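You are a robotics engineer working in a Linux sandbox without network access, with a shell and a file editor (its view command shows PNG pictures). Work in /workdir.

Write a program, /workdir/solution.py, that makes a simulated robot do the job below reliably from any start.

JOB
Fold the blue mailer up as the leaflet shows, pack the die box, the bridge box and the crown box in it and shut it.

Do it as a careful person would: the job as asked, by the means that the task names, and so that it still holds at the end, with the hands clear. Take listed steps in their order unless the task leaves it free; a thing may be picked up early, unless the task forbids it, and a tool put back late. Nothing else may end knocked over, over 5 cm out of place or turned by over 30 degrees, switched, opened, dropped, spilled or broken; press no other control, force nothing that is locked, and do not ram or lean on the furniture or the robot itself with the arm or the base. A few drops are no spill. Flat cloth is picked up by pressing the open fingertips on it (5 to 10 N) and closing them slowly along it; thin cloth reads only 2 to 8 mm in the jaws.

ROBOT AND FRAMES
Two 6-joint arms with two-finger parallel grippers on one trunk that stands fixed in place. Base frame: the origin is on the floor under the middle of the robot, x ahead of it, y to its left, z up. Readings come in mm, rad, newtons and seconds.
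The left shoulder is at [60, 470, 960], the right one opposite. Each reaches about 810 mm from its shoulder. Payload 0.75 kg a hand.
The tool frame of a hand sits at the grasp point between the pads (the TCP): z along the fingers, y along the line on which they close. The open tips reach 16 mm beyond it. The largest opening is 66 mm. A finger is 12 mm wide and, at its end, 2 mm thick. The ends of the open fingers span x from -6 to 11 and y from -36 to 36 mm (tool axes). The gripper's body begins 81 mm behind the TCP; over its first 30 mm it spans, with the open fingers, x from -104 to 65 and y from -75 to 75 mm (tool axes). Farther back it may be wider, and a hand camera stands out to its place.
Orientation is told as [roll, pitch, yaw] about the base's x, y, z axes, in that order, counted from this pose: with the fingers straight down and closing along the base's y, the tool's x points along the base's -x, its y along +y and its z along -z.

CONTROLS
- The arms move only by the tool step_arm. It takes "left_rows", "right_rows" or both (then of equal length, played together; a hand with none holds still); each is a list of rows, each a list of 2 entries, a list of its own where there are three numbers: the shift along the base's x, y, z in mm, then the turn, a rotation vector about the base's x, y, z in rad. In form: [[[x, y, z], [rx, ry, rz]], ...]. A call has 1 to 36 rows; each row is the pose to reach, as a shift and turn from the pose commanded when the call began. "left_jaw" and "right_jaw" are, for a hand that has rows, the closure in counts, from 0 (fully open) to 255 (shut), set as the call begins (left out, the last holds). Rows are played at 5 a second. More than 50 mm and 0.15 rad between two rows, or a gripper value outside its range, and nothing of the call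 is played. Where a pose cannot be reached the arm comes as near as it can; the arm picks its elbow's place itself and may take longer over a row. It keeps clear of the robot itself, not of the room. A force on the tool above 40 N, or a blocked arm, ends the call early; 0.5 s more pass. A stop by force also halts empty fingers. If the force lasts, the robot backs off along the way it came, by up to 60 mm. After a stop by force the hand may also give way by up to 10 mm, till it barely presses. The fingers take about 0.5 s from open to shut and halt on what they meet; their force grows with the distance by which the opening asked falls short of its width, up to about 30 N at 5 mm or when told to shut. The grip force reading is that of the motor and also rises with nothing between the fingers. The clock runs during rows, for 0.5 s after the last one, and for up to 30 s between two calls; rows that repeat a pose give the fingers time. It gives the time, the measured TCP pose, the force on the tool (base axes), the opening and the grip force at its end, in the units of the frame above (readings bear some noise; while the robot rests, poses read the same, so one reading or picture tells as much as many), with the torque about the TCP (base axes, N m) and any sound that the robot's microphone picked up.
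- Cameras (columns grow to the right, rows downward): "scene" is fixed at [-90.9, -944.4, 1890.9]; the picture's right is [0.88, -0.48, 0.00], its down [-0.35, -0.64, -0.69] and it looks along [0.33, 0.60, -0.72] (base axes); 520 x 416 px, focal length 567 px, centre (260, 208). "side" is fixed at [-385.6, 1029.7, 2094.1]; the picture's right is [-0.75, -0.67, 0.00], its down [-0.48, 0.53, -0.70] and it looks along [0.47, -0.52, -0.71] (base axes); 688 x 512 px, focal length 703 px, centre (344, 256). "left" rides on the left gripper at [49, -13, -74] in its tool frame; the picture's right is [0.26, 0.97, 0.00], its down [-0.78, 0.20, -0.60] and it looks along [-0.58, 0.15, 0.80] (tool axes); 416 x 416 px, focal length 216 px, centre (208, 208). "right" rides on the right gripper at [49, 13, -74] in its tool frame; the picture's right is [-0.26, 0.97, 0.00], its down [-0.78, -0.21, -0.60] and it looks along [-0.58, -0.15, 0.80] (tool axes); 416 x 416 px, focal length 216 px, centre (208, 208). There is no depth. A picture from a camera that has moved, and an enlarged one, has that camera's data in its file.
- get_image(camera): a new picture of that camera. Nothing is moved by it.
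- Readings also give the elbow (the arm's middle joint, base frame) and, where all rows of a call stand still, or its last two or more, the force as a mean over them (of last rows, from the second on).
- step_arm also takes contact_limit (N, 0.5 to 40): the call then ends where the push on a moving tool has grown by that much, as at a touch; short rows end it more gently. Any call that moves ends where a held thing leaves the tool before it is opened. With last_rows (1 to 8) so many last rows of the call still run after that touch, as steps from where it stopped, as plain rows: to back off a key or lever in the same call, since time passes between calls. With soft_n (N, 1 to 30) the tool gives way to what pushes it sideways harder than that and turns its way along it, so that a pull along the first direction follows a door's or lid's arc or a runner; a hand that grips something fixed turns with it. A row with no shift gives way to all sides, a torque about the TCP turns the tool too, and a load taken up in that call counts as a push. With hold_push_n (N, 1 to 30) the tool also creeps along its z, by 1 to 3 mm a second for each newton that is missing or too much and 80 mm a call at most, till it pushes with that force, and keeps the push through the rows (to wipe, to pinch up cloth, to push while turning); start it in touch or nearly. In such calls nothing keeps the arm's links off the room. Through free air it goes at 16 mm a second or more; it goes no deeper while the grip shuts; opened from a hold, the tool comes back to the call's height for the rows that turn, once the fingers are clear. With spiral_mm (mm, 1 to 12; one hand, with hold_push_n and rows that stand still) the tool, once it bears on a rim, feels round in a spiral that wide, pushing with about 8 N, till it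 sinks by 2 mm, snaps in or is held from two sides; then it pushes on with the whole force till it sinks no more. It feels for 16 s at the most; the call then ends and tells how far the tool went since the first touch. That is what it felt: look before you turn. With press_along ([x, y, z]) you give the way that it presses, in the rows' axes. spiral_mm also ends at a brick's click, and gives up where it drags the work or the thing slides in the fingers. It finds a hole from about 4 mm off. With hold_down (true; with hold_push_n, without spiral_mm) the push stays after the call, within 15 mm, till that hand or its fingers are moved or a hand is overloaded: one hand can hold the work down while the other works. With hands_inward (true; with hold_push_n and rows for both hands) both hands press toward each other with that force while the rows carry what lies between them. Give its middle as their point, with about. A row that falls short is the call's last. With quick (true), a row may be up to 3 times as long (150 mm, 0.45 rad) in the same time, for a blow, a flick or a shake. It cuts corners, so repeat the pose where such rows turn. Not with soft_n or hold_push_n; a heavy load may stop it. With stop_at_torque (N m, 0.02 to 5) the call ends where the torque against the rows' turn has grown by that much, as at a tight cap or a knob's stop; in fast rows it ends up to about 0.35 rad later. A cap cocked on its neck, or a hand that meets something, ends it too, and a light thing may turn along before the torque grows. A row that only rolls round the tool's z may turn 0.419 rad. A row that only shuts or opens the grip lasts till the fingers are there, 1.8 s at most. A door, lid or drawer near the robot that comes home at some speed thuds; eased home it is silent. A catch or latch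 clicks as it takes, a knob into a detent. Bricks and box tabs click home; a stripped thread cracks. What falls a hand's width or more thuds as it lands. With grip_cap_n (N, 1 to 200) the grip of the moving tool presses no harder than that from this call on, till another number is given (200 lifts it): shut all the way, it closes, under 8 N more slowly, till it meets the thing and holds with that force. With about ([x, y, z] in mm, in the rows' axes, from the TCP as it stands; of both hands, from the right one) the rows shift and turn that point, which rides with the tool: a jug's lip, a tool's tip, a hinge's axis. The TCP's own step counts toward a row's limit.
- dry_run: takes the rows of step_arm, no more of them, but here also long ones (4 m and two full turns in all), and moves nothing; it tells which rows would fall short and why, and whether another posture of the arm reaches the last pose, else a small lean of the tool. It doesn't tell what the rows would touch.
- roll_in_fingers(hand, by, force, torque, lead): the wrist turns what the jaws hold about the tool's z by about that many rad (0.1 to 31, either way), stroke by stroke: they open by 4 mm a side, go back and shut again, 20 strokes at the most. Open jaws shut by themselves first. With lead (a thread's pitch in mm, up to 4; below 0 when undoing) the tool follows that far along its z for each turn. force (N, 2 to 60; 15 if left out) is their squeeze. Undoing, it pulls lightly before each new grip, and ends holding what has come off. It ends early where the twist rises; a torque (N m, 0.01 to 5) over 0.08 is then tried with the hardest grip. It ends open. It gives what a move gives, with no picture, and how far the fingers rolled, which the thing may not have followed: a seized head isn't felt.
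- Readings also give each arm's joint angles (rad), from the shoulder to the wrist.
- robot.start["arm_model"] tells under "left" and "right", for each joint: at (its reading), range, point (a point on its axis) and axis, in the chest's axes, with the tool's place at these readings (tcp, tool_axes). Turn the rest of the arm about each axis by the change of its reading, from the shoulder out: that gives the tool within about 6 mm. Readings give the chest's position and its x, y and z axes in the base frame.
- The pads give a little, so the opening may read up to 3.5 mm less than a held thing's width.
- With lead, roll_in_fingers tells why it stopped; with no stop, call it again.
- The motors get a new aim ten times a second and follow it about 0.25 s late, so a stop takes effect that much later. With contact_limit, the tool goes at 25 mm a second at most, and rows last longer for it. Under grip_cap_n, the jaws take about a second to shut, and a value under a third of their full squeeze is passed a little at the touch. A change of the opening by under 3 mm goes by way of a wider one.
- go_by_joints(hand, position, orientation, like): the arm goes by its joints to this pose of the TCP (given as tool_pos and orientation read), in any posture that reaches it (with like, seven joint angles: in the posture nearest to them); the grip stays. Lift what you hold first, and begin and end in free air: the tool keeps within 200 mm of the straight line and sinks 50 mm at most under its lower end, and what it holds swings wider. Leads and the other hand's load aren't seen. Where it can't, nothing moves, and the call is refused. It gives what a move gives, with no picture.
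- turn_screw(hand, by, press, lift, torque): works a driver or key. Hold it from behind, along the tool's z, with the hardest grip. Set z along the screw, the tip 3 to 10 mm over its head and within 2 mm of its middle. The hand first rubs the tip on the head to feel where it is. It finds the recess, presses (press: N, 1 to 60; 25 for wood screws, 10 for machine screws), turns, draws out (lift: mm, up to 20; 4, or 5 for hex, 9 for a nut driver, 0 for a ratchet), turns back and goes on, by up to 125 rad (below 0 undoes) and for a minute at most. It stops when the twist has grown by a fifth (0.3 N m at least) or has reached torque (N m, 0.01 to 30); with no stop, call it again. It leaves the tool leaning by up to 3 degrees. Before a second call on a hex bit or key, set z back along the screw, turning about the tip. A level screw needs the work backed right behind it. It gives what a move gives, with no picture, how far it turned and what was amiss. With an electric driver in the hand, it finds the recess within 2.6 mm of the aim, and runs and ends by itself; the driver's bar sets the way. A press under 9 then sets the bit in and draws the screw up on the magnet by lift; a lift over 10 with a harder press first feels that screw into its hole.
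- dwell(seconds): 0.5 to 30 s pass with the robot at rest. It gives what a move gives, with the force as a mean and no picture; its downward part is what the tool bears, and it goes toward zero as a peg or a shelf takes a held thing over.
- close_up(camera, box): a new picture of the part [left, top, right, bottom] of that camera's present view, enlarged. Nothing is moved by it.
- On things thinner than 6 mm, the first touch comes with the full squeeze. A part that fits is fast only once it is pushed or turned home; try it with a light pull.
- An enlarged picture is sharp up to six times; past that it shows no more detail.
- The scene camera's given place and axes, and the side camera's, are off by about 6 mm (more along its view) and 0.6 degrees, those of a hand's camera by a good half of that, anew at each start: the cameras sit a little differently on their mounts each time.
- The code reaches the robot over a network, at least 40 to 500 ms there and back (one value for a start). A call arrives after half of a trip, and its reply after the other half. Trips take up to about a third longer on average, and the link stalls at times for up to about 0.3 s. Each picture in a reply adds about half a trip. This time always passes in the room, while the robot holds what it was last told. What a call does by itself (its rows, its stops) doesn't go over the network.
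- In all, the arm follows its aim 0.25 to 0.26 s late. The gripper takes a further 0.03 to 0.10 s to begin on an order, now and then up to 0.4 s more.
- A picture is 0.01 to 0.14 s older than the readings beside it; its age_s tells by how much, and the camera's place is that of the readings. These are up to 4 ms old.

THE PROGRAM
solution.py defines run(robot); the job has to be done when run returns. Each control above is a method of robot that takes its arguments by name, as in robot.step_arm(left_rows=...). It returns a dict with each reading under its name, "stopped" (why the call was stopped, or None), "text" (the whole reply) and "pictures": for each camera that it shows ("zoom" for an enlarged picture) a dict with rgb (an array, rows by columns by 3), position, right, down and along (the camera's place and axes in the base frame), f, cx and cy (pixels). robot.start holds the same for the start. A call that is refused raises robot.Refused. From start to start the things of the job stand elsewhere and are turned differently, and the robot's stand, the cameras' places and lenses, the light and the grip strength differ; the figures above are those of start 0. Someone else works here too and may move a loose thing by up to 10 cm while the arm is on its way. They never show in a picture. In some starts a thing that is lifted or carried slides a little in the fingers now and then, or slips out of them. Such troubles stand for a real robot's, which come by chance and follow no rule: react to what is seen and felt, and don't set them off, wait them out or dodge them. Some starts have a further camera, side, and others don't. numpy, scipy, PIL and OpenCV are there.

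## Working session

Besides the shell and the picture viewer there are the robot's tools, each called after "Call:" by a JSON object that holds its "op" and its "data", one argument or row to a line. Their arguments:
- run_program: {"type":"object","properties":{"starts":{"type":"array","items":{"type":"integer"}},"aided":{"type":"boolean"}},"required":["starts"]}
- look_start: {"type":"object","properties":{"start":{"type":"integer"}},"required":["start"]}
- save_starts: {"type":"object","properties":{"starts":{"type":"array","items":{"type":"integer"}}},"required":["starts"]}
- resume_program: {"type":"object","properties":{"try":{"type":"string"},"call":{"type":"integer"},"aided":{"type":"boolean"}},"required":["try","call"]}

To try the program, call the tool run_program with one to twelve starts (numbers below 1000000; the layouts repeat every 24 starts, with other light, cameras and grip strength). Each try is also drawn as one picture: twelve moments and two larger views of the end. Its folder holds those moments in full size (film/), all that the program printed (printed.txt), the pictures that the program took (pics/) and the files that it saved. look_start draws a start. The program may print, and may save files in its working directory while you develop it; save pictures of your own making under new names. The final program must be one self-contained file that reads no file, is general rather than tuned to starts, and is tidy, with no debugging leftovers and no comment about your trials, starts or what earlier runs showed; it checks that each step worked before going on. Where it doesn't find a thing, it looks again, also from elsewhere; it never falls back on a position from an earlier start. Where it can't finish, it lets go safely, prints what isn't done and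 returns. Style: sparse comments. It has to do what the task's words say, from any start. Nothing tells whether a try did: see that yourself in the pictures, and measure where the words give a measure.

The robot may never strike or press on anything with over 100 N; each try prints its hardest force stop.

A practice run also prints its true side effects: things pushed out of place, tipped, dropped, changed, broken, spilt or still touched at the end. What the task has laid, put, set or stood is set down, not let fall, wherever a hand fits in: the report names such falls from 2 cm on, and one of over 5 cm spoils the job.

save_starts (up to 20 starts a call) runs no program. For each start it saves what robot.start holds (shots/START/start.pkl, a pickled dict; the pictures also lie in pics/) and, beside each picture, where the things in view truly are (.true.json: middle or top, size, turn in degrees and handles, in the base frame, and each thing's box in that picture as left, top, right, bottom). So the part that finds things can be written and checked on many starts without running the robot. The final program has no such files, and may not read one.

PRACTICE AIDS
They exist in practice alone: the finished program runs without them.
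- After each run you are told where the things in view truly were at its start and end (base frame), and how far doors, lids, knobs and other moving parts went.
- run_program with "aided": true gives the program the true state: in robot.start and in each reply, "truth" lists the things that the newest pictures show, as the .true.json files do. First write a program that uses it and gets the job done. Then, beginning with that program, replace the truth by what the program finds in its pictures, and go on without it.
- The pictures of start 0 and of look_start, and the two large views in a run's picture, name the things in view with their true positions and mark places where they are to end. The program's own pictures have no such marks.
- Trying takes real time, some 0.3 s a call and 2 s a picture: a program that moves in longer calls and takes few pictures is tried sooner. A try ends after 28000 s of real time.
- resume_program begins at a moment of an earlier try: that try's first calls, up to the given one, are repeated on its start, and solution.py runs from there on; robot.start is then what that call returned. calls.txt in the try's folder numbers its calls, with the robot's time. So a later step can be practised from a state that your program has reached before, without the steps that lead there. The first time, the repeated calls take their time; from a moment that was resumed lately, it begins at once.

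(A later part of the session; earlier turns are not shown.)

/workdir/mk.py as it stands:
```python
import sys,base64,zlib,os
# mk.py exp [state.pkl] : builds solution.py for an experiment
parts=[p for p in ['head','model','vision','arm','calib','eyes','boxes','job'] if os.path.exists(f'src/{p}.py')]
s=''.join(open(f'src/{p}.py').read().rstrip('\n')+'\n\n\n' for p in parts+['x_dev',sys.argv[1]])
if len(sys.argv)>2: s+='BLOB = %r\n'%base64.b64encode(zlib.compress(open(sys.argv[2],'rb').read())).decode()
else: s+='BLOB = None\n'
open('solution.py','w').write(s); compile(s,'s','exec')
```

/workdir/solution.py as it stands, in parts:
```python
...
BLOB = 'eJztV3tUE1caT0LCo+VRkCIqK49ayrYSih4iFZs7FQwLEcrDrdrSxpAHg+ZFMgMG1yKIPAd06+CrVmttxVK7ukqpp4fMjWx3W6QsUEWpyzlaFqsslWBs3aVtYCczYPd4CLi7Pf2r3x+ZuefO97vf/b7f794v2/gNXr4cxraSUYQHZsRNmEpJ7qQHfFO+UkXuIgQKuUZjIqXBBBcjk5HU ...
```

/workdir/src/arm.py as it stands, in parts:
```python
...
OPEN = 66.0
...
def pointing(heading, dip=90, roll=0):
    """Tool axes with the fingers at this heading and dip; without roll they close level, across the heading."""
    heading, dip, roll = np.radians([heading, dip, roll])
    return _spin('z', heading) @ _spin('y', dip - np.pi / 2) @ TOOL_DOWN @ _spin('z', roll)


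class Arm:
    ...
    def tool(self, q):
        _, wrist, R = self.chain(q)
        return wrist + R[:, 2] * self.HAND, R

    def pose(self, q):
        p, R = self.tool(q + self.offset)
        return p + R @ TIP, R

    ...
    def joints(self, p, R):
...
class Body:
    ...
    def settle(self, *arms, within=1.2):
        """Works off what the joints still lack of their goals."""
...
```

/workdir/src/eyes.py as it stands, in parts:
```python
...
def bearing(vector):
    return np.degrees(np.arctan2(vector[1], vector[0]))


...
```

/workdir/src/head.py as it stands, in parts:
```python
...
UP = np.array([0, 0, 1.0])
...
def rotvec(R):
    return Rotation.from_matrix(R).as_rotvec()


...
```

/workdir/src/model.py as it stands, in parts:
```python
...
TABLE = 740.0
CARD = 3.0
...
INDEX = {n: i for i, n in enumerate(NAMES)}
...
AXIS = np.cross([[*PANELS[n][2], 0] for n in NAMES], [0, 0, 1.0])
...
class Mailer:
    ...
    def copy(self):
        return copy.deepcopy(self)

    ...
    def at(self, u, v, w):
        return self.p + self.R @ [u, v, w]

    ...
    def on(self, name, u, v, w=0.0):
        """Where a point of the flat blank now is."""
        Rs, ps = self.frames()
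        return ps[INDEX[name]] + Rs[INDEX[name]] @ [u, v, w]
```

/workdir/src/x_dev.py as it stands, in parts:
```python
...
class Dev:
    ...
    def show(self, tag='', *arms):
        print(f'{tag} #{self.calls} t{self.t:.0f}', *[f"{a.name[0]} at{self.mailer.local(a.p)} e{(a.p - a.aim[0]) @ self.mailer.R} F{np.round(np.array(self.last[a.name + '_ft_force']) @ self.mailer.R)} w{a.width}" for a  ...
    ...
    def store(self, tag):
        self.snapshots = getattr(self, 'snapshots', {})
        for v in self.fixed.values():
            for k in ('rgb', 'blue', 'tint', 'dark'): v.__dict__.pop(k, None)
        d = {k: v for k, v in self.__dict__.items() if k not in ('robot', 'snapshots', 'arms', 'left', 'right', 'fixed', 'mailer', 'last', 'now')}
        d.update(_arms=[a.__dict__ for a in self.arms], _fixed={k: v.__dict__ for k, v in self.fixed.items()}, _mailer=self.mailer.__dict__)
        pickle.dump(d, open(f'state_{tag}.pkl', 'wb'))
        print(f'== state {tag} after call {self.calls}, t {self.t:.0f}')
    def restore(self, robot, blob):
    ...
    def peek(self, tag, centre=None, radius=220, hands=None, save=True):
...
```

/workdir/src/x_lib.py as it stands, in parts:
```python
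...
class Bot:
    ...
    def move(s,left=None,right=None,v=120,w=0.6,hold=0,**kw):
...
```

Call:
{"op": "resume_program", "data": {
  "try": "017_start22",
  "call": 24,
  "aided": true
}}

```text
start 22: the program ran to its end; ended at 98 s after 36 calls; force stops 0; side effects: none; picture: runs/020_start22/film.png
truly, at the start (base frame, mm): blue mailer middle [374.0, 163.0, 741.0], turned -80.0 degrees; die box middle [587.0, -188.0, 755.0], turned -87.0 degrees; blue mailer inside top [378.0, 164.0, 743.0], turned -80.0 degrees; bridge box middle [502.0, -183.0, 754.0], turned -94.0 degrees; crown box middle [422.0, -178.0, 754.0], turned -100.0 degrees; blue mailer front wall middle [286.0, 148.0, 741.0], turned to 0.0 degrees (shut 90.0, open 0.0); blue mailer right front ear middle [306.0, 40.0, 741.0], turned to -0.0 degrees (shut 90.0, open 0.0); blue mailer right outer wall middle [395.0, 44.0, 741.0], turned to -0.0 degrees (shut 90.0, open 0.0); blue mailer right wall top middle [401.0, 9.0, 741.0], turned to 0.0 degrees (shut 90.0, open 0.0); blue mailer back wall middle [461.0, 179.0, 741.0], turned to 0.0 degrees (shut 90.0, open 0.0); blue mailer left front ear middle [268.0, 256.0, 741.0], turned to -0.0 degrees (shut 90.0, open 0.0); blue mailer right back ear middle [479.0, 70.0, 741.0], turned to 0.0 degrees (shut 90.0, open 0.0); blue mailer left outer wall middle [353.0, 282.0, 741.0], turned to -0.0 degrees (shut 90.0, open 0.0); blue mailer right inner wall middle [407.0, -26.0, 741.0], turned to 0.0 degrees (shut 90.0, open 0.0); blue mailer left wall top middle [346.0, 318.0, 741.0], turned to 0.0 degrees (shut 90.0, open 0.0); blue mailer left back ear middle [441.0, 287.0, 741.0], turned to 0.0 degrees (shut 90.0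, open 0.0)
truly, at the end (base frame, mm): blue mailer middle [388.0, 96.0, 742.0], turned -79.0 degrees; die box middle [587.0, -188.0, 755.0], turned -87.0 degrees; blue mailer inside top [392.0, 96.0, 743.0], turned -79.0 degrees; bridge box middle [502.0, -183.0, 754.0], turned -94.0 degrees; blue mailer front wall middle [301.0, 79.0, 742.0], turned to 0.1 degrees (shut 90.0, open 0.0); blue mailer back wall middle [476.0, 112.0, 742.0], turned to -0.1 degrees (shut 90.0, open 0.0); blue mailer right outer wall middle [410.0, -23.0, 742.0], turned to 0.6 degrees (shut 90.0, open 0.0); blue mailer left outer wall middle [366.0, 214.0, 742.0], turned to -0.1 degrees (shut 90.0, open 0.0); blue mailer right front ear middle [322.0, -29.0, 742.0], turned to 0.9 degrees (shut 90.0, open 0.0); blue mailer left front ear middle [282.0, 188.0, 742.0], turned to -0.1 degrees (shut 90.0, open 0.0); blue mailer right back ear middle [494.0, 3.0, 742.0], turned to 1.2 degrees (shut 90.0, open 0.0); blue mailer left back ear middle [454.0, 220.0, 742.0], turned to -0.1 degrees (shut 90.0, open 0.0); blue mailer left inner wall middle [354.0, 279.0, 760.0], turned to 30.9 degrees (shut 90.0, open 0.0); blue mailer right wall top middle [417.0, -59.0, 742.0], turned to 0.7 degrees (shut 90.0, open 0.0); blue mailer left wall top middle [359.0, 250.0, 742.0], turned to 3.5 degrees (shut 90.0, open 0.0); blue mailer lid middle [562.0, 128.0, 742.0], turned to 0.1 degrees (shut 90.0, open 0.0)
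truly, parts that move: blue mailer front wall turns from 90 (shut) to 0 (open) degrees: 0 at the start, 0 to 0.2 on the way, 0.1 at the end; blue mailer right front ear turns from 90 (shut) to 0 (open) degrees: -0 at the start, -0 to 0.9 on the way, 0.9 at the end; blue mailer right outer wall turns from 90 (shut) to 0 (open) degrees: -0 at the start, -0 to 4.5 on the way, 0.6 at the end; blue mailer right wall top turns from 90 (shut) to 0 (open) degrees: 0 at the start, 0 to 2.2 on the way, 0.7 at the end; blue mailer back wall turns from 90 (shut) to 0 (open) degrees: 0 at the start, -0.1 to 0.3 on the way, -0.1 at the end; blue mailer left front ear turns from 90 (shut) to 0 (open) degrees: -0 at the start, -0.1 to -0 on the way, -0.1 at the end; blue mailer right back ear turns from 90 (shut) to 0 (open) degrees: 0 at the start, 0 to 2 on the way, 1.2 at the end; blue mailer left outer wall turns from 90 (shut) to 0 (open) degrees: -0 at the start, -0.1 to 11.3 on the way, -0.1 at the end
   0 [374.0, 163.0, 741.0] -80.0 0 
above #27 t59 l at[  1.4 204.6  27.5] e[ 1.4  0.7 -0.4] F[-4.  2.  5.] w66.0 r at[ -1.4 -58.6   9.8] e[-1.4  1.4 -0.2] F[-9. -8.  5.] w40.0
down #28 t61 l at[ -0.1 199.9  22.2] e[-0.1 -4.   1.9] F[-6. -2. 12.] w64.9 r at[ -2.3 -58.9   5. ] e[-2.3  1.1  0. ] F[ 7.  6. 19.] w39.9
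in #29 t63 l at[  2.5 194.8  21.2] e[ 2.5 -2.2  0.9] F[-2. 11.  5.] w66.1 r at[ -1.8 -59.9   5.7] e[-1.8  0.1  0.7] F[ 5.  5. 21.] w39.9
up #30 t66 l at[  2.1 145.3  87.2] e[2.1 2.9 0.3] F[-1.  4. -5.] w66.1 r at[ -2.5 -60.6   4.7] e[-2.5 -0.6 -0.3] F[ 6.  5. 21.] w39.9
   up [373.0, 161.0, 741.0] -80.0 0 liw=59 low=2 lwt=16
   rest [372.0, 158.0, 741.0] -80.0 0 liw=29 lwt=2
pinch #39 t76 l at[  0.9 197.3  24.7] e[ 0.9 -1.3  1.1] F[-5.  3. 10.] w4.4
   pinch [371.0, 158.0, 741.0] -80.0 0 liw=36
== state pinched after call 42, t 79
   unheld8 [369.0, 159.0, 743.0] -80.0 1 liw=34 low=3 lwt=5
{'name': 'blue mailer', 'centre': [369.0, 159.0, 743.0], 'size': [176.0, 113.0, 3.0], 'yaw': -80.0, 'tilt': 1, 'foot_top_z': [740.0, 746.0]}
   unheld16 [370.0, 157.0, 747.0] -80.0 2 liw=38 low=5 lwt=7 rbe=2 row=2
{'name': 'blue mailer', 'centre': [370.0, 157.0, 747.0], 'size': [176.0, 113.0, 3.0], 'yaw': -80.0, 'tilt': 2, 'foot_top_z': [741.0, 752.0]}
   unheld30 [371.0, 153.0, 753.0] -80.0 5 liw=44 low=7 lwt=9 rbe=2 row=3 rwt=1
{'name': 'blue mailer', 'centre': [371.0, 153.0, 753.0], 'size': [176.0, 113.0, 3.0], 'yaw': -80.0, 'tilt': 5, 'foot_top_z': [743.0, 762.0]}
 #51 t87 l at[ -1.8 173.3  76.3] e[ 0.   0.5 -0.5] F[-1.  1. -6.] w1.9
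   60 [375.0, 132.0, 763.0] -80.0 9 liw=60 low=11 lwt=14 rbe=2 row=4 rwt=2
   free [388.0, 96.0, 742.0] -79.0 0 liw=31 lwt=4 rbe=1
```

```bash
cd /workdir
cat > src/job.py <<'E'
# ---------------------------------------------------------------- folding
def lower_finger(p, R, width):
    """The hand's pose that puts the lower finger's end at p."""
    return p + R[:, 1] * np.sign(R[2, 1]) * (width / 2 + 1), R


class Folder(Watcher):
    def heading(self, degrees=0):
        return np.degrees(self.mailer.yaw) + degrees

    def arc(self, name, u, v, degrees, w=0.0):
        """Where a point of the flat blank would be with that panel's crease at this angle."""
        m = self.mailer.copy()
        m[name] = degrees
        return m.on(name, u, v, w)

    def outward(self, name):
        return self.mailer.R @ np.cross(UP, AXIS[INDEX[name]])

    def over(self, p, R, height):
        return np.r_[p[:2], max(p[2], TABLE + height)], R

    def travel(self, arm, p, R, height, **options):
        """Up to this height over the table, across, and down to the pose."""
        self.move({arm: [self.over(*arm.aim, height), self.over(p, R, height), (p, R)]}, **options)

    def holding_axes(self, p):
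        """The steepest way for the right hand to point at p."""
        heading = bearing(p - self.right.shoulder)
        for dip in (55, 50, 45, 40, 35):
            R = pointing(heading, dip)
            if self.right.joints(p, R)[2] > 0.6:
                break
        return R

    def hold(self, p, force, height=40, width=30):
        """The right hand presses on p."""
        R = self.holding_axes(p)
        p = p + UP * 5 * np.hypot(*R[:2, 2])
        self.let_go(rise=0)
        self.travel(self.right, p + 8 * UP, R, height, jaws={self.right: width})
        self.move({self.right: [(p, R), (p, R, -force * UP)]}, speed=40)

    def let_go(self, rise=30):
        p, R = self.right.aim
        if self.right.force.any() or rise:
            self.move({self.right: [(p, R), (p + rise * UP, R)]})

    def lift_edge(self, arm, name, u, v, R, height=40):
        """Presses one fingertip against a flat panel's cut edge and carries that up by friction."""
        out, edge = self.outward(name), self.mailer.at(u, v, -CARD / 2)
        self.travel(arm, *lower_finger(edge + 7 * out + 8 * UP, R, OPEN), height, jaws={arm: OPEN})
        self.settle(arm)
        path = [(edge + 7 * out, -UP), (edge, -2 * out - UP), (edge, -7 * out - 2 * UP)]
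        self.move({arm: [(*lower_finger(p, R, OPEN), f) for p, f in path]}, speed=35)
        pushes = ((4, 7), (10, 7), (20, 7), (30, 6), (40, 5), (50, 4), (60, 3), (70, 2), (80, 0))
        path = [(self.arc(name, u, v, a), -n * out) for a, n in pushes]
        path += [(path[-1][0] + 10 * out + 18 * UP, 0 * UP), (path[-1][0] + 55 * out + 10 * UP, 0 * UP)]
        self.move({arm: [(*lower_finger(p, R, OPEN), f) for p, f in path]}, speed=70)

    def sweep(self, arm, name, u, v, R, most, width=30):
        """Pushes a raised panel over with one fingertip behind it."""
        start = self.mailer[name] - 12
        first = self.arc(name, u, v, start, -2.5)
        path = [self.arc(name, u, v, a, -2.5) for a in np.linspace(start, most, 12)]
        self.travel(arm, *lower_finger(first + 28 * self.outward(name), R, width), 60, jaws={arm: width})
        self.move({arm: [lower_finger(p, R, width) for p in path]}, speed=80)
        self.settle(arm)
        return path

    def unsweep(self, arm, name, u, v, R, most, width=30):
        path = [self.arc(name, u, v, a, -2.5) for a in np.linspace(most, 100, 5)]
        path += [path[-1] + 25 * self.outward(name), path[-1] + 35 * self.outward(name) + 35 * UP]
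        self.move({arm: [lower_finger(p, R, width) for p in path]}, speed=100)


E
cat > src/e6.py <<'E'
class X(Dev, Folder): pass
def run(robot):
    b = X.__new__(X).restore(robot, BLOB)
    m = b.mailer; L, Rr = b.arms; b.peek('0', hands=[], save=False)
    for dip, roll in ((90, 90), (75, 90), (60, 90), (75, 0)):
        out = []
        for x in (280, 260, 240, 220, 200):
            R = pointing(0, dip, roll); p = lower_finger(np.array([x, 200, 740.]), R, OPEN)[0] if roll else np.array([x, 200, 742.])
            p1, R1 = L.tool(L.joints(p, R)); p0, R0 = L.sent
            r = robot.dry_run(left_rows=[[(p1 + 150 * UP - p0).tolist(), rotvec(R1 @ R0.T).tolist()], [(p1 - p0).tolist(), rotvec(R1 @ R0.T).tolist()]]); b.calls += 1
            out.append(r['text'][:170])
            if x < 280 and out[-1][:40] != out[0][:40]: break
        print(dip, roll, x, out[-1])
    b.hold(m.at(30, -60, 1.5), 22); R = pointing(b.heading(), 78, 90)
    b.lift_edge(L, 'front', -121.5, -40, R); b.peek('lifted')
    if m['front'] < 15: return
    b.hold(m.at(20, -185, 1.5), 10)
    for most in (150, 170):
        b.sweep(L, 'front', -106, 25, R, most); b.show('swept', L); b.peek('max', hands=[], save=False)
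        b.unsweep(L, 'front', -106, 25, R, most); b.peek('rest')
    b.store('front')
E
python mk.py e6 runs/017_start22/state_cal.pkl
```

```text
(no output)
```

Call:
{"op": "resume_program", "data": {
  "try": "017_start22",
  "call": 24,
  "aided": true
}}

```text
start 22: the program crashed; ended at 70 s after 15 calls; force stops 0; side effects: case mailer is still touched; picture: runs/021_start22/film.png
truly, at the start (base frame, mm): blue mailer middle [374.0, 163.0, 741.0], turned -80.0 degrees; die box middle [587.0, -188.0, 755.0], turned -87.0 degrees; blue mailer inside top [378.0, 164.0, 743.0], turned -80.0 degrees; bridge box middle [502.0, -183.0, 754.0], turned -94.0 degrees; crown box middle [422.0, -178.0, 754.0], turned -100.0 degrees; blue mailer front wall middle [286.0, 148.0, 741.0], turned to 0.0 degrees (shut 90.0, open 0.0); blue mailer right front ear middle [306.0, 40.0, 741.0], turned to -0.0 degrees (shut 90.0, open 0.0); blue mailer right outer wall middle [395.0, 44.0, 741.0], turned to -0.0 degrees (shut 90.0, open 0.0); blue mailer right wall top middle [401.0, 9.0, 741.0], turned to 0.0 degrees (shut 90.0, open 0.0); blue mailer back wall middle [461.0, 179.0, 741.0], turned to 0.0 degrees (shut 90.0, open 0.0); blue mailer left front ear middle [268.0, 256.0, 741.0], turned to -0.0 degrees (shut 90.0, open 0.0); blue mailer right back ear middle [479.0, 70.0, 741.0], turned to 0.0 degrees (shut 90.0, open 0.0); blue mailer left outer wall middle [353.0, 282.0, 741.0], turned to -0.0 degrees (shut 90.0, open 0.0); blue mailer right inner wall middle [407.0, -26.0, 741.0], turned to 0.0 degrees (shut 90.0, open 0.0); blue mailer left wall top middle [346.0, 318.0, 741.0], turned to 0.0 degrees (shut 90.0, open 0.0);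 blue mailer left back ear middle [441.0, 287.0, 741.0], turned to 0.0 degrees (shut 90.0, open 0.0)
truly, at the end (base frame, mm): blue mailer middle [374.0, 161.0, 741.0], turned -80.0 degrees; die box middle [587.0, -188.0, 755.0], turned -87.0 degrees; blue mailer inside top [378.0, 161.0, 743.0], turned -80.0 degrees; bridge box middle [502.0, -183.0, 754.0], turned -94.0 degrees; crown box middle [422.0, -178.0, 754.0], turned -100.0 degrees; blue mailer right outer wall middle [395.0, 41.0, 742.0], turned to 0.1 degrees (shut 90.0, open 0.0); blue mailer front wall middle [287.0, 145.0, 742.0], turned to 0.3 degrees (shut 90.0, open 0.0); blue mailer right back ear middle [479.0, 68.0, 742.0], turned to 0.1 degrees (shut 90.0, open 0.0); blue mailer back wall middle [462.0, 176.0, 742.0], turned to 0.1 degrees (shut 90.0, open 0.0); blue mailer right wall top middle [401.0, 6.0, 742.0], turned to -0.0 degrees (shut 90.0, open 0.0); blue mailer right front ear middle [307.0, 37.0, 742.0], turned to 0.1 degrees (shut 90.0, open 0.0); blue mailer right inner wall middle [408.0, -29.0, 742.0], turned to -0.0 degrees (shut 90.0, open 0.0); blue mailer left front ear middle [268.0, 253.0, 742.0], turned to 0.1 degrees (shut 90.0, open 0.0); blue mailer right lid wing middle [565.0, 92.0, 742.0], turned to 0.0 degrees (shut 90.0, open 0.0); blue mailer lid middle [548.0, 192.0, 742.0], turned to -0.1 degrees (shut 90.0, open 0.0); blue mailer left outer wall middle [353.0, 280.0, 742.0], turned to 0.4 degrees (shut 90.0, open 0.0)
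truly, parts that move: blue mailer front wall turns from 90 (shut) to 0 (open) degrees: 0 at the start, 0 to 0.3 on the way, 0.3 at the end; blue mailer right front ear turns from 90 (shut) to 0 (open) degrees: -0 at the start, -0 to 0.1 on the way, 0.1 at the end; blue mailer right outer wall turns from 90 (shut) to 0 (open) degrees: -0 at the start, -0 to 0.1 on the way, 0.1 at the end; blue mailer right wall top turns from 90 (shut) to 0 (open) degrees: 0 at the start, 0 to 0 on the way, -0 at the end; blue mailer back wall turns from 90 (shut) to 0 (open) degrees: 0 at the start, 0 to 0.1 on the way, 0.1 at the end; blue mailer left front ear turns from 90 (shut) to 0 (open) degrees: -0 at the start, -0 to 0.1 on the way, 0.1 at the end; blue mailer right back ear turns from 90 (shut) to 0 (open) degrees: 0 at the start, 0 to 0.1 on the way, 0.1 at the end; blue mailer left outer wall turns from 90 (shut) to 0 (open) degrees: -0 at the start, -0 to 0.4 on the way, 0.4 at the end
   0 [374.0, 163.0, 741.0] -80.0 0 
90 90 240 left hand would fall short: row 2 (row 2: the arm would meet the robot's body; short by 8.0 mm and 0.0 rad; no clear posture reaches the last pose from here; it does with
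75 90 240 left hand would fall short: row 2 (row 2: the arm would meet the robot's body; short by 16.0 mm and 0.0 rad; no clear posture reaches the last pose from here; it does wit
60 90 260 left hand would fall short: row 2 (row 2: the arm would meet the robot's body; short by 31.0 mm and 0.0 rad; no clear posture reaches the last pose from here; it does wit
75 0 260 left hand would fall short: row 2 (row 2: the arm would meet the robot's body; short by 15.0 mm and 0.0 rad; no clear posture reaches the last pose from here; it does wit
Traceback (most recent call last):
  File "solution.py", line 959, in run
    b.lift_edge(L, 'front', -121.5, -40, R); b.peek('lifted')
    ~~~~~~~~~~~^^^^^^^^^^^^^^^^^^^^^^^^^^^^
  File "solution.py", line 848, in lift_edge
    self.travel(arm, *lower_finger(edge + 7 * out + 8 * UP, R, OPEN), height, jaws={arm: OPEN})
    ~~~~~~~~~~~^^^^^^^^^^^^^^^^^^^^^^^^^^^^^^^^^^^^^^^^^^^^^^^^^^^^^^^^^^^^^^^^^^^^^^^^^^^^^^^^
  File "solution.py", line 821, in travel
    self.move({arm: [self.over(*arm.aim, height), self.over(p, R, height), (p, R)]}, **options)
    ~~~~~~~~~^^^^^^^^^^^^^^^^^^^^^^^^^^^^^^^^^^^^^^^^^^^^^^^^^^^^^^^^^^^^^^^^^^^^^^^^^^^^^^^^^^
  File "solution.py", line 556, in move
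    self.play(poses, options)
    ~~~~~~~~~^^^^^^^^^^^^^^^^
  File "solution.py", line 579, in play
    raise Trouble(f"a move was cut short: {reply['stopped'] or short[0]}")
<run_path>.Trouble: a move was cut short: left hand out of reach, approached as far as the arm can
```

```bash
cd /workdir; ls; ls src runs; wc -l src/*.py
```

```text
cal16.pkl
cal22.pkl
cal4.pkl
dev.py
fing.pkl
geo1.py
mk.py
mont.py
pics
rect.py
runs
shots
solution.py
src
start0
t1.py
t2.py
t3.py
t4.py
t5.py
t6.py
t7.py
t8.py
t9.py
top.py
runs:
003_start8
004_start10
005_start14
006_start0
007_start16
008_start16
009_start16
010_start16
011_start16
012_start16
013_start16
013_start22
013_start4
014_start22
015_start0
015_start22
015_start4
016_start1
016_start4
017_start22
018_start22
019_start22
020_start22
021_start22

src:
arm.py
calib.py
e1.py
e2.py
e3.py
e4.py
e5.py
e6.py
eyes.py
head.py
job.py
model.py
vision.py
x_dev.py
x_lib.py
  216 src/arm.py
   79 src/calib.py
   20 src/e1.py
   27 src/e2.py
   17 src/e3.py
   32 src/e4.py
   28 src/e5.py
   21 src/e6.py
  117 src/eyes.py
   35 src/head.py
   76 src/job.py
  141 src/model.py
  206 src/vision.py
   70 src/x_dev.py
   75 src/x_lib.py
 1160 total
```

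```bash
cd /workdir; cat src/head.py src/model.py src/arm.py
```

```text
import copy

import cv2
import numpy as np
from scipy.optimize import least_squares
from scipy.spatial.transform import Rotation

UP = np.array([0, 0, 1.0])


class Trouble(Exception):
    """A step that could not be done."""


def turn(vector):
    return Rotation.from_rotvec(vector).as_matrix()


def rotvec(R):
    return Rotation.from_matrix(R).as_rotvec()


def unit(v):
    v = np.asarray(v, float)
    return v / np.linalg.norm(v)


def cos(degrees):
    return np.cos(np.radians(degrees))


def sin(degrees):
    return np.sin(np.radians(degrees))


# ---------------------------------------------------------------- the mailer
# Mailer axes: u toward the lid, v to the left, w up from the card's middle plane.
TABLE = 740.0
CARD = 3.0
HALF_U, HALF_V, WALL = 56.5, 88.25, 65.0


def _mirror(half):
    return half + [(u, -v) for u, v in reversed(half)]


def _arc(u, v, r, a0, a1, n):
    return [(u + r * np.cos(a), v + r * np.sin(a)) for a in np.radians(np.linspace(a0, a1, n))]


def _panels():
    """name: (parent, a point on the crease, direction away from it, outline)"""
    ear = [(59.9, 85), (59.9, 133.7), (63.5, 137.3), (103.3, 137.3), (117.2, 113.1), (119.7, 85)]
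    wing = [(125.0, 76.7), (126.5, 86.6), (129.9, 96.5), (135.8, 105.8), (144.8, 114.5), (156.4, 124),
            (169.7, 133.4), (204.5, 133.4), (225.0, 76.7)]
    out = {
        'base': (None, (0, 0), (1, 0), _mirror([(-HALF_U, HALF_V), (HALF_U, HALF_V)])),
        'front': ('base', (-HALF_U, 0), (-1, 0), _mirror([(-121.5, 86), (-HALF_U, 86)])),
        'back': ('base', (HALF_U, 0), (1, 0), _mirror([(HALF_U, 86), (121.5, 86)])),
        'lid': ('back', (121.5, 0), (1, 0), _mirror([(121.5, 78), (231.3, 78)])),
        'tuck': ('lid', (231.3, 0), (1, 0), _mirror([(231.3, 72.7)] + _arc(268.5, 50.7, 22, 90, 0, 5))),
    }
    for s in (1, -1):
        def side(points, su=1):
            return [(su * u, s * v) for u, v in points]
        out['front_ear', s] = ('front', (0, 85 * s), (0, s), side(ear, -1))
        out['back_ear', s] = ('back', (0, 85 * s), (0, s), side(ear))
        out['wing', s] = ('lid', (0, 76.7 * s), (0, s), side(wing))
        out['outer', s] = ('base', (0, HALF_V * s), (0, s),
                           side([(-58, HALF_V), (-58, 153.25), (58, 153.25), (58, HALF_V)]))
        out['top', s] = (('outer', s), (0, 153.25 * s), (0, s),
                         side([(-53.8, 153.25), (-53.8, 160.25), (53.8, 160.25), (53.8, 153.25)]))
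        out['inner', s] = (('top', s), (0, 160.25 * s), (0, s),
                           side([(-53.8, 160.25), (-50.8, 223.2), (50.8, 223.2), (53.8, 160.25)]))
    return out


PANELS = _panels()
NAMES = list(PANELS)
INDEX = {n: i for i, n in enumerate(NAMES)}
PARENT = [INDEX.get(PANELS[n][0], -1) for n in NAMES]
PIVOT = np.array([[*PANELS[n][1], 0] for n in NAMES], float)
AXIS = np.cross([[*PANELS[n][2], 0] for n in NAMES], [0, 0, 1.0])
OUTLINE = [np.array(PANELS[n][3], float) for n in NAMES]
MOVES = np.eye(len(NAMES), dtype=bool)
for _i in range(1, len(NAMES)):
    MOVES[_i] |= MOVES[PARENT[_i]]


def _inside(i, uv, margin=0.0):
    """Which of these points of the flat blank lie in panel i, grown by margin."""
    a = OUTLINE[i]
    e = np.roll(a, -1, 0) - a
    n = np.column_stack([e[:, 1], -e[:, 0]]) / np.linalg.norm(e, axis=1)[:, None]
    n *= np.sign(((a - a.mean(0)) * n).sum(1))[:, None]
    return (uv @ n.T - (a * n).sum(1) < margin).all(-1)


def _edge_samples(step=4.0):
    """Rows of panel, u, v, outward normal, and the crease that the edge lies on (0 for a cut edge)."""
    rows = []

    def add(i, a, b, centre, sign=1):
        a, b = np.asarray(a, float), np.asarray(b, float)
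        length = np.linalg.norm(b - a)
        n = np.array([b[1] - a[1], a[0] - b[0]]) / length
        n *= sign * np.sign(n @ (a - centre))
        count = max(1, int(length / step))
        for t in (np.arange(count) + 0.5) / count:
            p = a + t * (b - a)
            crease = 0
            for j in range(len(NAMES)):
                if sign > 0 and (PARENT[j] == i or PARENT[i] == j) and _inside(j, (p + 0.7 * n)[None])[0]:
                    crease = max(i, j)
            notch = NAMES[i] == 'front' and p[0] < -121 and abs(p[1]) < 12
            tab = abs(p[1]) > 223 and 17 < abs(p[0]) < 42
            if not notch and not tab:
                rows.append([i, *p, *n, crease])

    for i, poly in enumerate(OUTLINE):
        for a, b in zip(poly, np.roll(poly, -1, 0)):
            add(i, a, b, poly.mean(0))
    for su in (1, -1):
        for sv in (1, -1):
            slot = np.array([(18, 79), (41.6, 79), (41.6, 83.3), (18, 83.3)]) * [su, sv]
            for a, b in zip(slot, np.roll(slot, -1, 0)):
                add(0, a, b, slot.mean(0), -1)
    notch = _arc(-121.5, 0, 10.5, -75, 75, 6)
    for a, b in zip(notch, notch[1:]):
        add(INDEX['front'], a, b, np.array([-121.5, 0]), -1)
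    return np.array(rows)


EDGES = _edge_samples()


class Mailer:
    """The mailer's pose and the angles of its creases."""

    def __init__(self, x, y, yaw):
        self.p = np.array([x, y, TABLE + CARD / 2])
        self.R = turn([0, 0, yaw])
        self.angle = np.zeros(len(NAMES))

    def copy(self):
        return copy.deepcopy(self)

    def __getitem__(self, name):
        return np.degrees(self.angle[INDEX[name]])

    def __setitem__(self, name, degrees):
        self.angle[INDEX[name]] = np.radians(degrees)

    @property
    def yaw(self):
        return np.arctan2(self.R[1, 0], self.R[0, 0])

    def at(self, u, v, w):
        return self.p + self.R @ [u, v, w]

    def local(self, point):
        return (point - self.p) @ self.R

    def frames(self):
        Rs, ps = [self.R], [self.p]
        folds = Rotation.from_rotvec(AXIS * self.angle[:, None]).as_matrix()
        for i in range(1, len(NAMES)):
            R = Rs[PARENT[i]] @ folds[i]
            ps.append(ps[PARENT[i]] + (Rs[PARENT[i]] - R) @ PIVOT[i])
            Rs.append(R)
        return np.array(Rs), np.array(ps)

    def on(self, name, u, v, w=0.0):
        """Where a point of the flat blank now is."""
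        Rs, ps = self.frames()
        return ps[INDEX[name]] + Rs[INDEX[name]] @ [u, v, w]
# ---------------------------------------------------------------- the arms
TOOL_DOWN = np.diag([-1.0, 1, -1])
TIP = np.array([3.2, 0, 16.0])
OPEN = 66.0


def _spin(axis, a):
    c, s = np.cos(a), np.sin(a)
    return np.array({'x': [[1, 0, 0], [0, c, -s], [0, s, c]], 'y': [[c, 0, s], [0, 1, 0], [-s, 0, c]],
                     'z': [[c, -s, 0], [s, c, 0], [0, 0, 1]]}[axis])


def pointing(heading, dip=90, roll=0):
    """Tool axes with the fingers at this heading and dip; without roll they close level, across the heading."""
    heading, dip, roll = np.radians([heading, dip, roll])
    return _spin('z', heading) @ _spin('y', dip - np.pi / 2) @ TOOL_DOWN @ _spin('z', roll)


class Arm:
    """One arm. Joints: azimuth, shoulder, elbow, forearm roll, wrist pitch, wrist roll.

    Its poses are those of the point midway between the fingertips, corrected by the calibration."""
    LOW = np.array([-3.0, -1.78, 0.3, -3.0, 0.12, -3.0])
    HIGH = np.array([3.0, 1.2, 3.05, 3.0, 2.15, 3.0])
    STIFFNESS = np.array([43, 265, 227, 10.4, 37, 10.4])
    UPPER, FORE, HAND = 305.94, 300.0, 199.7
    BEND = np.arctan2(60, 300)
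    FLANGE = np.array([[0, 0, 1.0], [0, 1, 0], [-1, 0, 0]])

    def __init__(self, name, start):
        self.name, self.side = name, 1 if name == 'left' else -1
        self.shoulder = np.array(start['chest position']) + [60, 470 * self.side, 0]
        self.offset, self.mount = np.zeros(6), np.zeros(6)
        self.read(start)
        self.restart(self.tool(self.q))

    def read(self, reply):
        s = -self.side
        self.q = np.array(reply[self.name + '_joint angles'])[[0, 1, 3, 4, 5, 6]] * [s, 1, 1, s, 1, s]
        self.width = reply[self.name + '_grip_width']
        self.told = (np.array(reply[self.name + '_tool_pos']),
                     Rotation.from_euler('xyz', reply[self.name + '_orientation']).as_matrix() @ TOOL_DOWN)

    def restart(self, sent):
        self.sent, self.goal = sent, self.q.copy()
        self.way, self.trim, self.force = np.zeros(6), np.zeros(6), np.zeros(3)

    def chain(self, q):
        """Elbow, wrist and the tool's axes."""
        R = _spin('z', q[0])
        elbow = self.shoulder + R @ _spin('y', q[1] + self.BEND)[:, 2] * self.UPPER
        R = R @ _spin('y', q[1] + q[2] - np.pi / 2)
        return elbow, elbow + R[:, 0] * self.FORE, R @ _spin('x', q[3]) @ _spin('y', q[4]) @ _spin('x', q[5]) @ self.FLANGE

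    def tool(self, q):
        _, wrist, R = self.chain(q)
        return wrist + R[:, 2] * self.HAND, R

    def pose(self, q):
        p, R = self.tool(q + self.offset)
        return p + R @ TIP, R

    @property
    def p(self):
        return self.pose(self.q)[0]

    @property
    def R(self):
        return self.pose(self.q)[1]

    @property
    def aim(self):
        return self.pose(self.goal)

    def joints(self, p, R):
        d = p - R @ TIP - R[:, 2] * self.HAND - self.shoulder
        a, b, reach = self.UPPER, self.FORE, np.linalg.norm(d)
        lift = np.arccos(np.clip((a * a + reach * reach - b * b) / (2 * a * reach), -1, 1))
        bend = np.arccos(np.clip((reach * reach - a * a - b * b) / (2 * a * b), -1, 1))
        q = [np.arctan2(d[1], d[0]), np.arctan2(np.hypot(d[0], d[1]), d[2]) - lift - self.BEND, bend + self.BEND]
        W = (_spin('z', q[0]) @ _spin('y', q[1] + q[2] - np.pi / 2)).T @ R @ self.FLANGE.T
        wrist = [np.arctan2(W[1, 0], -W[2, 0]), np.arccos(np.clip(W[0, 0], -1, 1)), np.arctan2(W[0, 1], W[0, 2])]
        return np.array(q + wrist) - self.offset

    def room(self, poses):
        """How far, in rad, these poses in a row stay from the joints' limits."""
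        q = np.unwrap([self.joints(*pose[:2]) for pose in poses], axis=0)
        return min((q - self.LOW).min(), (self.HIGH - q).min())

    def torque(self, q, force):
        here = self.pose(q)[0]
        return np.array([(self.pose(q + 1e-3 * e)[0] - here) @ force for e in np.eye(6)])

    def command(self, q, force):
        """Takes q as the next goal; gives the pose to ask for, allowing for sag, friction and a force to exert."""
        elbow, wrist, R = self.chain(q)
        out = np.array([np.cos(q[0]), np.sin(q[0]), 0])
        upper, fore, hand = (elbow - self.shoulder) @ out, (wrist - elbow) @ out, R[:, 2] @ out
        sag = np.array([0, 0.0564 * upper + 0.0386 * fore + 2.84 * hand, 0.0273 * fore + 2 * hand, 0, 0, 0])
        sag[3:5] = 5 * np.hypot(*R[:2, 2]) * np.array([0, np.cos(q[3])])
        friction = np.array([5.4, 0.5 + 0.53 * abs(sag[1]), 6.9, 2.5, 2.2, 5.0])
        spring = self.torque(q, force) / self.STIFFNESS if force.any() else 0
        self.way = np.clip(self.way + (q - self.goal) / 0.0015, -1, 1)
        self.trim *= np.exp(-np.abs(q - self.goal) / 0.15)
        self.goal, self.force = q, force
        return self.tool(q + (self.way * friction - sag) / 1000 + spring + self.trim)

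    def between(self, a, b, t):
        """The pose at share t of the way between two sets of joint angles."""
        (p0, R0), (p1, R1) = self.pose(a), self.pose(b)
        if np.abs(b - a)[3:].max() < 0.8:
            R = turn(t * rotvec(R1 @ R0.T)) @ R0
        else:
            R = self.pose(a + t * (b - a))[1]
        return p0 + t * (p1 - p0), R

    def camera(self, picture):
        """Where the hand's camera is said to sit, in tool axes."""
        p, R = self.told
        axes = np.column_stack([picture['right'], picture['down'], picture['along']])
        return (np.array(picture['position']) - p) @ R, Rotation.from_matrix(R.T @ axes).as_matrix()


def counts(width):
    return int(np.interp(width, [0, 0.5, 4, 14, 25, 45, 56, OPEN], [255, 250, 240, 200, 160, 80, 40, 0]))


class Body:
    """Both arms, moved along fingertip poses (place, axes) or (place, axes, force to exert)."""

    def __init__(self, robot):
        self.robot = robot
        self.left, self.right = self.arms = [Arm(name, robot.start) for name in ('left', 'right')]

    def call(self, control, **arguments):
        reply = getattr(self.robot, control)(**arguments)
        if 'left_tool_pos' in reply:
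            for arm in self.arms:
                arm.read(reply)
        return reply

    def jump(self, arm, p, R):
        """Goes by the joints, in free air; afterwards the commanded pose is known for sure."""
        q = arm.joints(p, R)
        p, R = arm.tool(q)
        s = -arm.side
        self.call('go_by_joints', hand=arm.name, position=p.tolist(), like=np.insert(q * [s, 1, 1, s, 1, s], 2, 0).tolist(),
                  orientation=Rotation.from_matrix(R @ TOOL_DOWN).as_euler('xyz').tolist())
        arm.restart((p, R))

    def move(self, paths, speed=140, jaws=None, rest=0, **options):
        """paths: for each arm a list of poses; the arms go through theirs in step. jaws: openings in mm."""
        plans = {arm: [] for arm in paths}
        for k in range(max(map(len, paths.values()))):
            legs, rows = {}, 1
            for arm, path in paths.items():
                p, R, *force = path[min(k, len(path) - 1)]
                q0, f0 = plans[arm][-1] if plans[arm] else (arm.goal, arm.force)
                q = arm.joints(np.asarray(p, float), R)
                if np.linalg.norm(arm.pose(q)[0] - p) > 3:
                    raise Trouble(f'the {arm.name} arm cannot reach {np.round(p)}')
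                legs[arm] = q0, q, f0, np.array(force[0] if force else np.zeros(3), float)
                probes = [arm.between(q0, q, t) for t in np.linspace(0, 1, 5)]
                swing = 4 * max(np.linalg.norm(rotvec(b[1] @ a[1].T)) for a, b in zip(probes, probes[1:]))
                rows = max(rows, swing / min(0.115, speed / 700), np.linalg.norm(p - probes[0][0]) / (speed / 5),
                           np.linalg.norm(legs[arm][3] - f0) / 4)
            rows = int(np.ceil(rows))
            for arm, (q0, q, f0, f) in legs.items():
                plans[arm] += [(arm.joints(*arm.between(q0, q, t)), f0 + t * (f - f0)) for t in np.arange(1, rows + 1) / rows]
        poses = {arm: [arm.command(*step) for step in plan + plan[-1:] * rest] for arm, plan in plans.items()}
        options.update({arm.name + '_jaw': counts(width) for arm, width in (jaws or {}).items()})
        self.play(poses, options)

    def play(self, poses, options):
        def gap(a, b):
            return max(np.linalg.norm(a[0] - b[0]) / 48, np.linalg.norm(rotvec(a[1] @ b[1].T)) / 0.145)

        while any(poses.values()):
            rows, last = {arm: [] for arm in poses}, {arm: arm.sent for arm in poses}
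            for _ in range(36):
                if not any(poses.values()) or any(r and np.linalg.norm(r[-1][1]) > 2.8 for r in rows.values()):
                    break
                share = 1 / np.ceil(max(gap(poses[arm][0], last[arm]) for arm in poses) + 1e-9)
                for arm in poses:
                    (p0, R0), (p, R) = last[arm], poses[arm].pop(0) if share == 1 else poses[arm][0]
                    p, R = last[arm] = p0 + share * (p - p0), turn(share * rotvec(R @ R0.T)) @ R0
                    rows[arm].append([(p - arm.sent[0]).tolist(), rotvec(R @ arm.sent[1].T).tolist()])
            reply = self.call('step_arm', **{arm.name + '_rows': rows[arm] for arm in rows}, **options)
            short = [key for key in reply if 'out of reach' in key or 'short' in key]
            for arm in poses:
                arm.sent = last[arm]
            if reply['stopped'] or short:
                for arm in poses:
                    arm.restart(arm.told)
                raise Trouble(f"a move was cut short: {reply['stopped'] or short[0]}")

    def settle(self, *arms, within=1.2):
        """Works off what the joints still lack of their goals."""
        for _ in range(3):
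            poses = {}
            for arm in arms:
                if np.linalg.norm(arm.p - arm.aim[0]) > within:
                    lack = arm.goal - arm.q
                    off = np.abs(lack) > 0.0012
                    onward = np.sign(lack) * arm.way > 0.5
                    arm.trim += np.clip(lack, -0.03, 0.03) * (off & onward)
                    arm.way = np.where(off, np.sign(lack), arm.way)
                    poses[arm] = [arm.command(arm.goal, arm.force)]
            if not poses:
                break
            self.play(poses, {})

    def grip(self, arm, width, **options):
        self.move({arm: [(*arm.aim, arm.force)]}, jaws={arm: width}, rest=1, **options)
```

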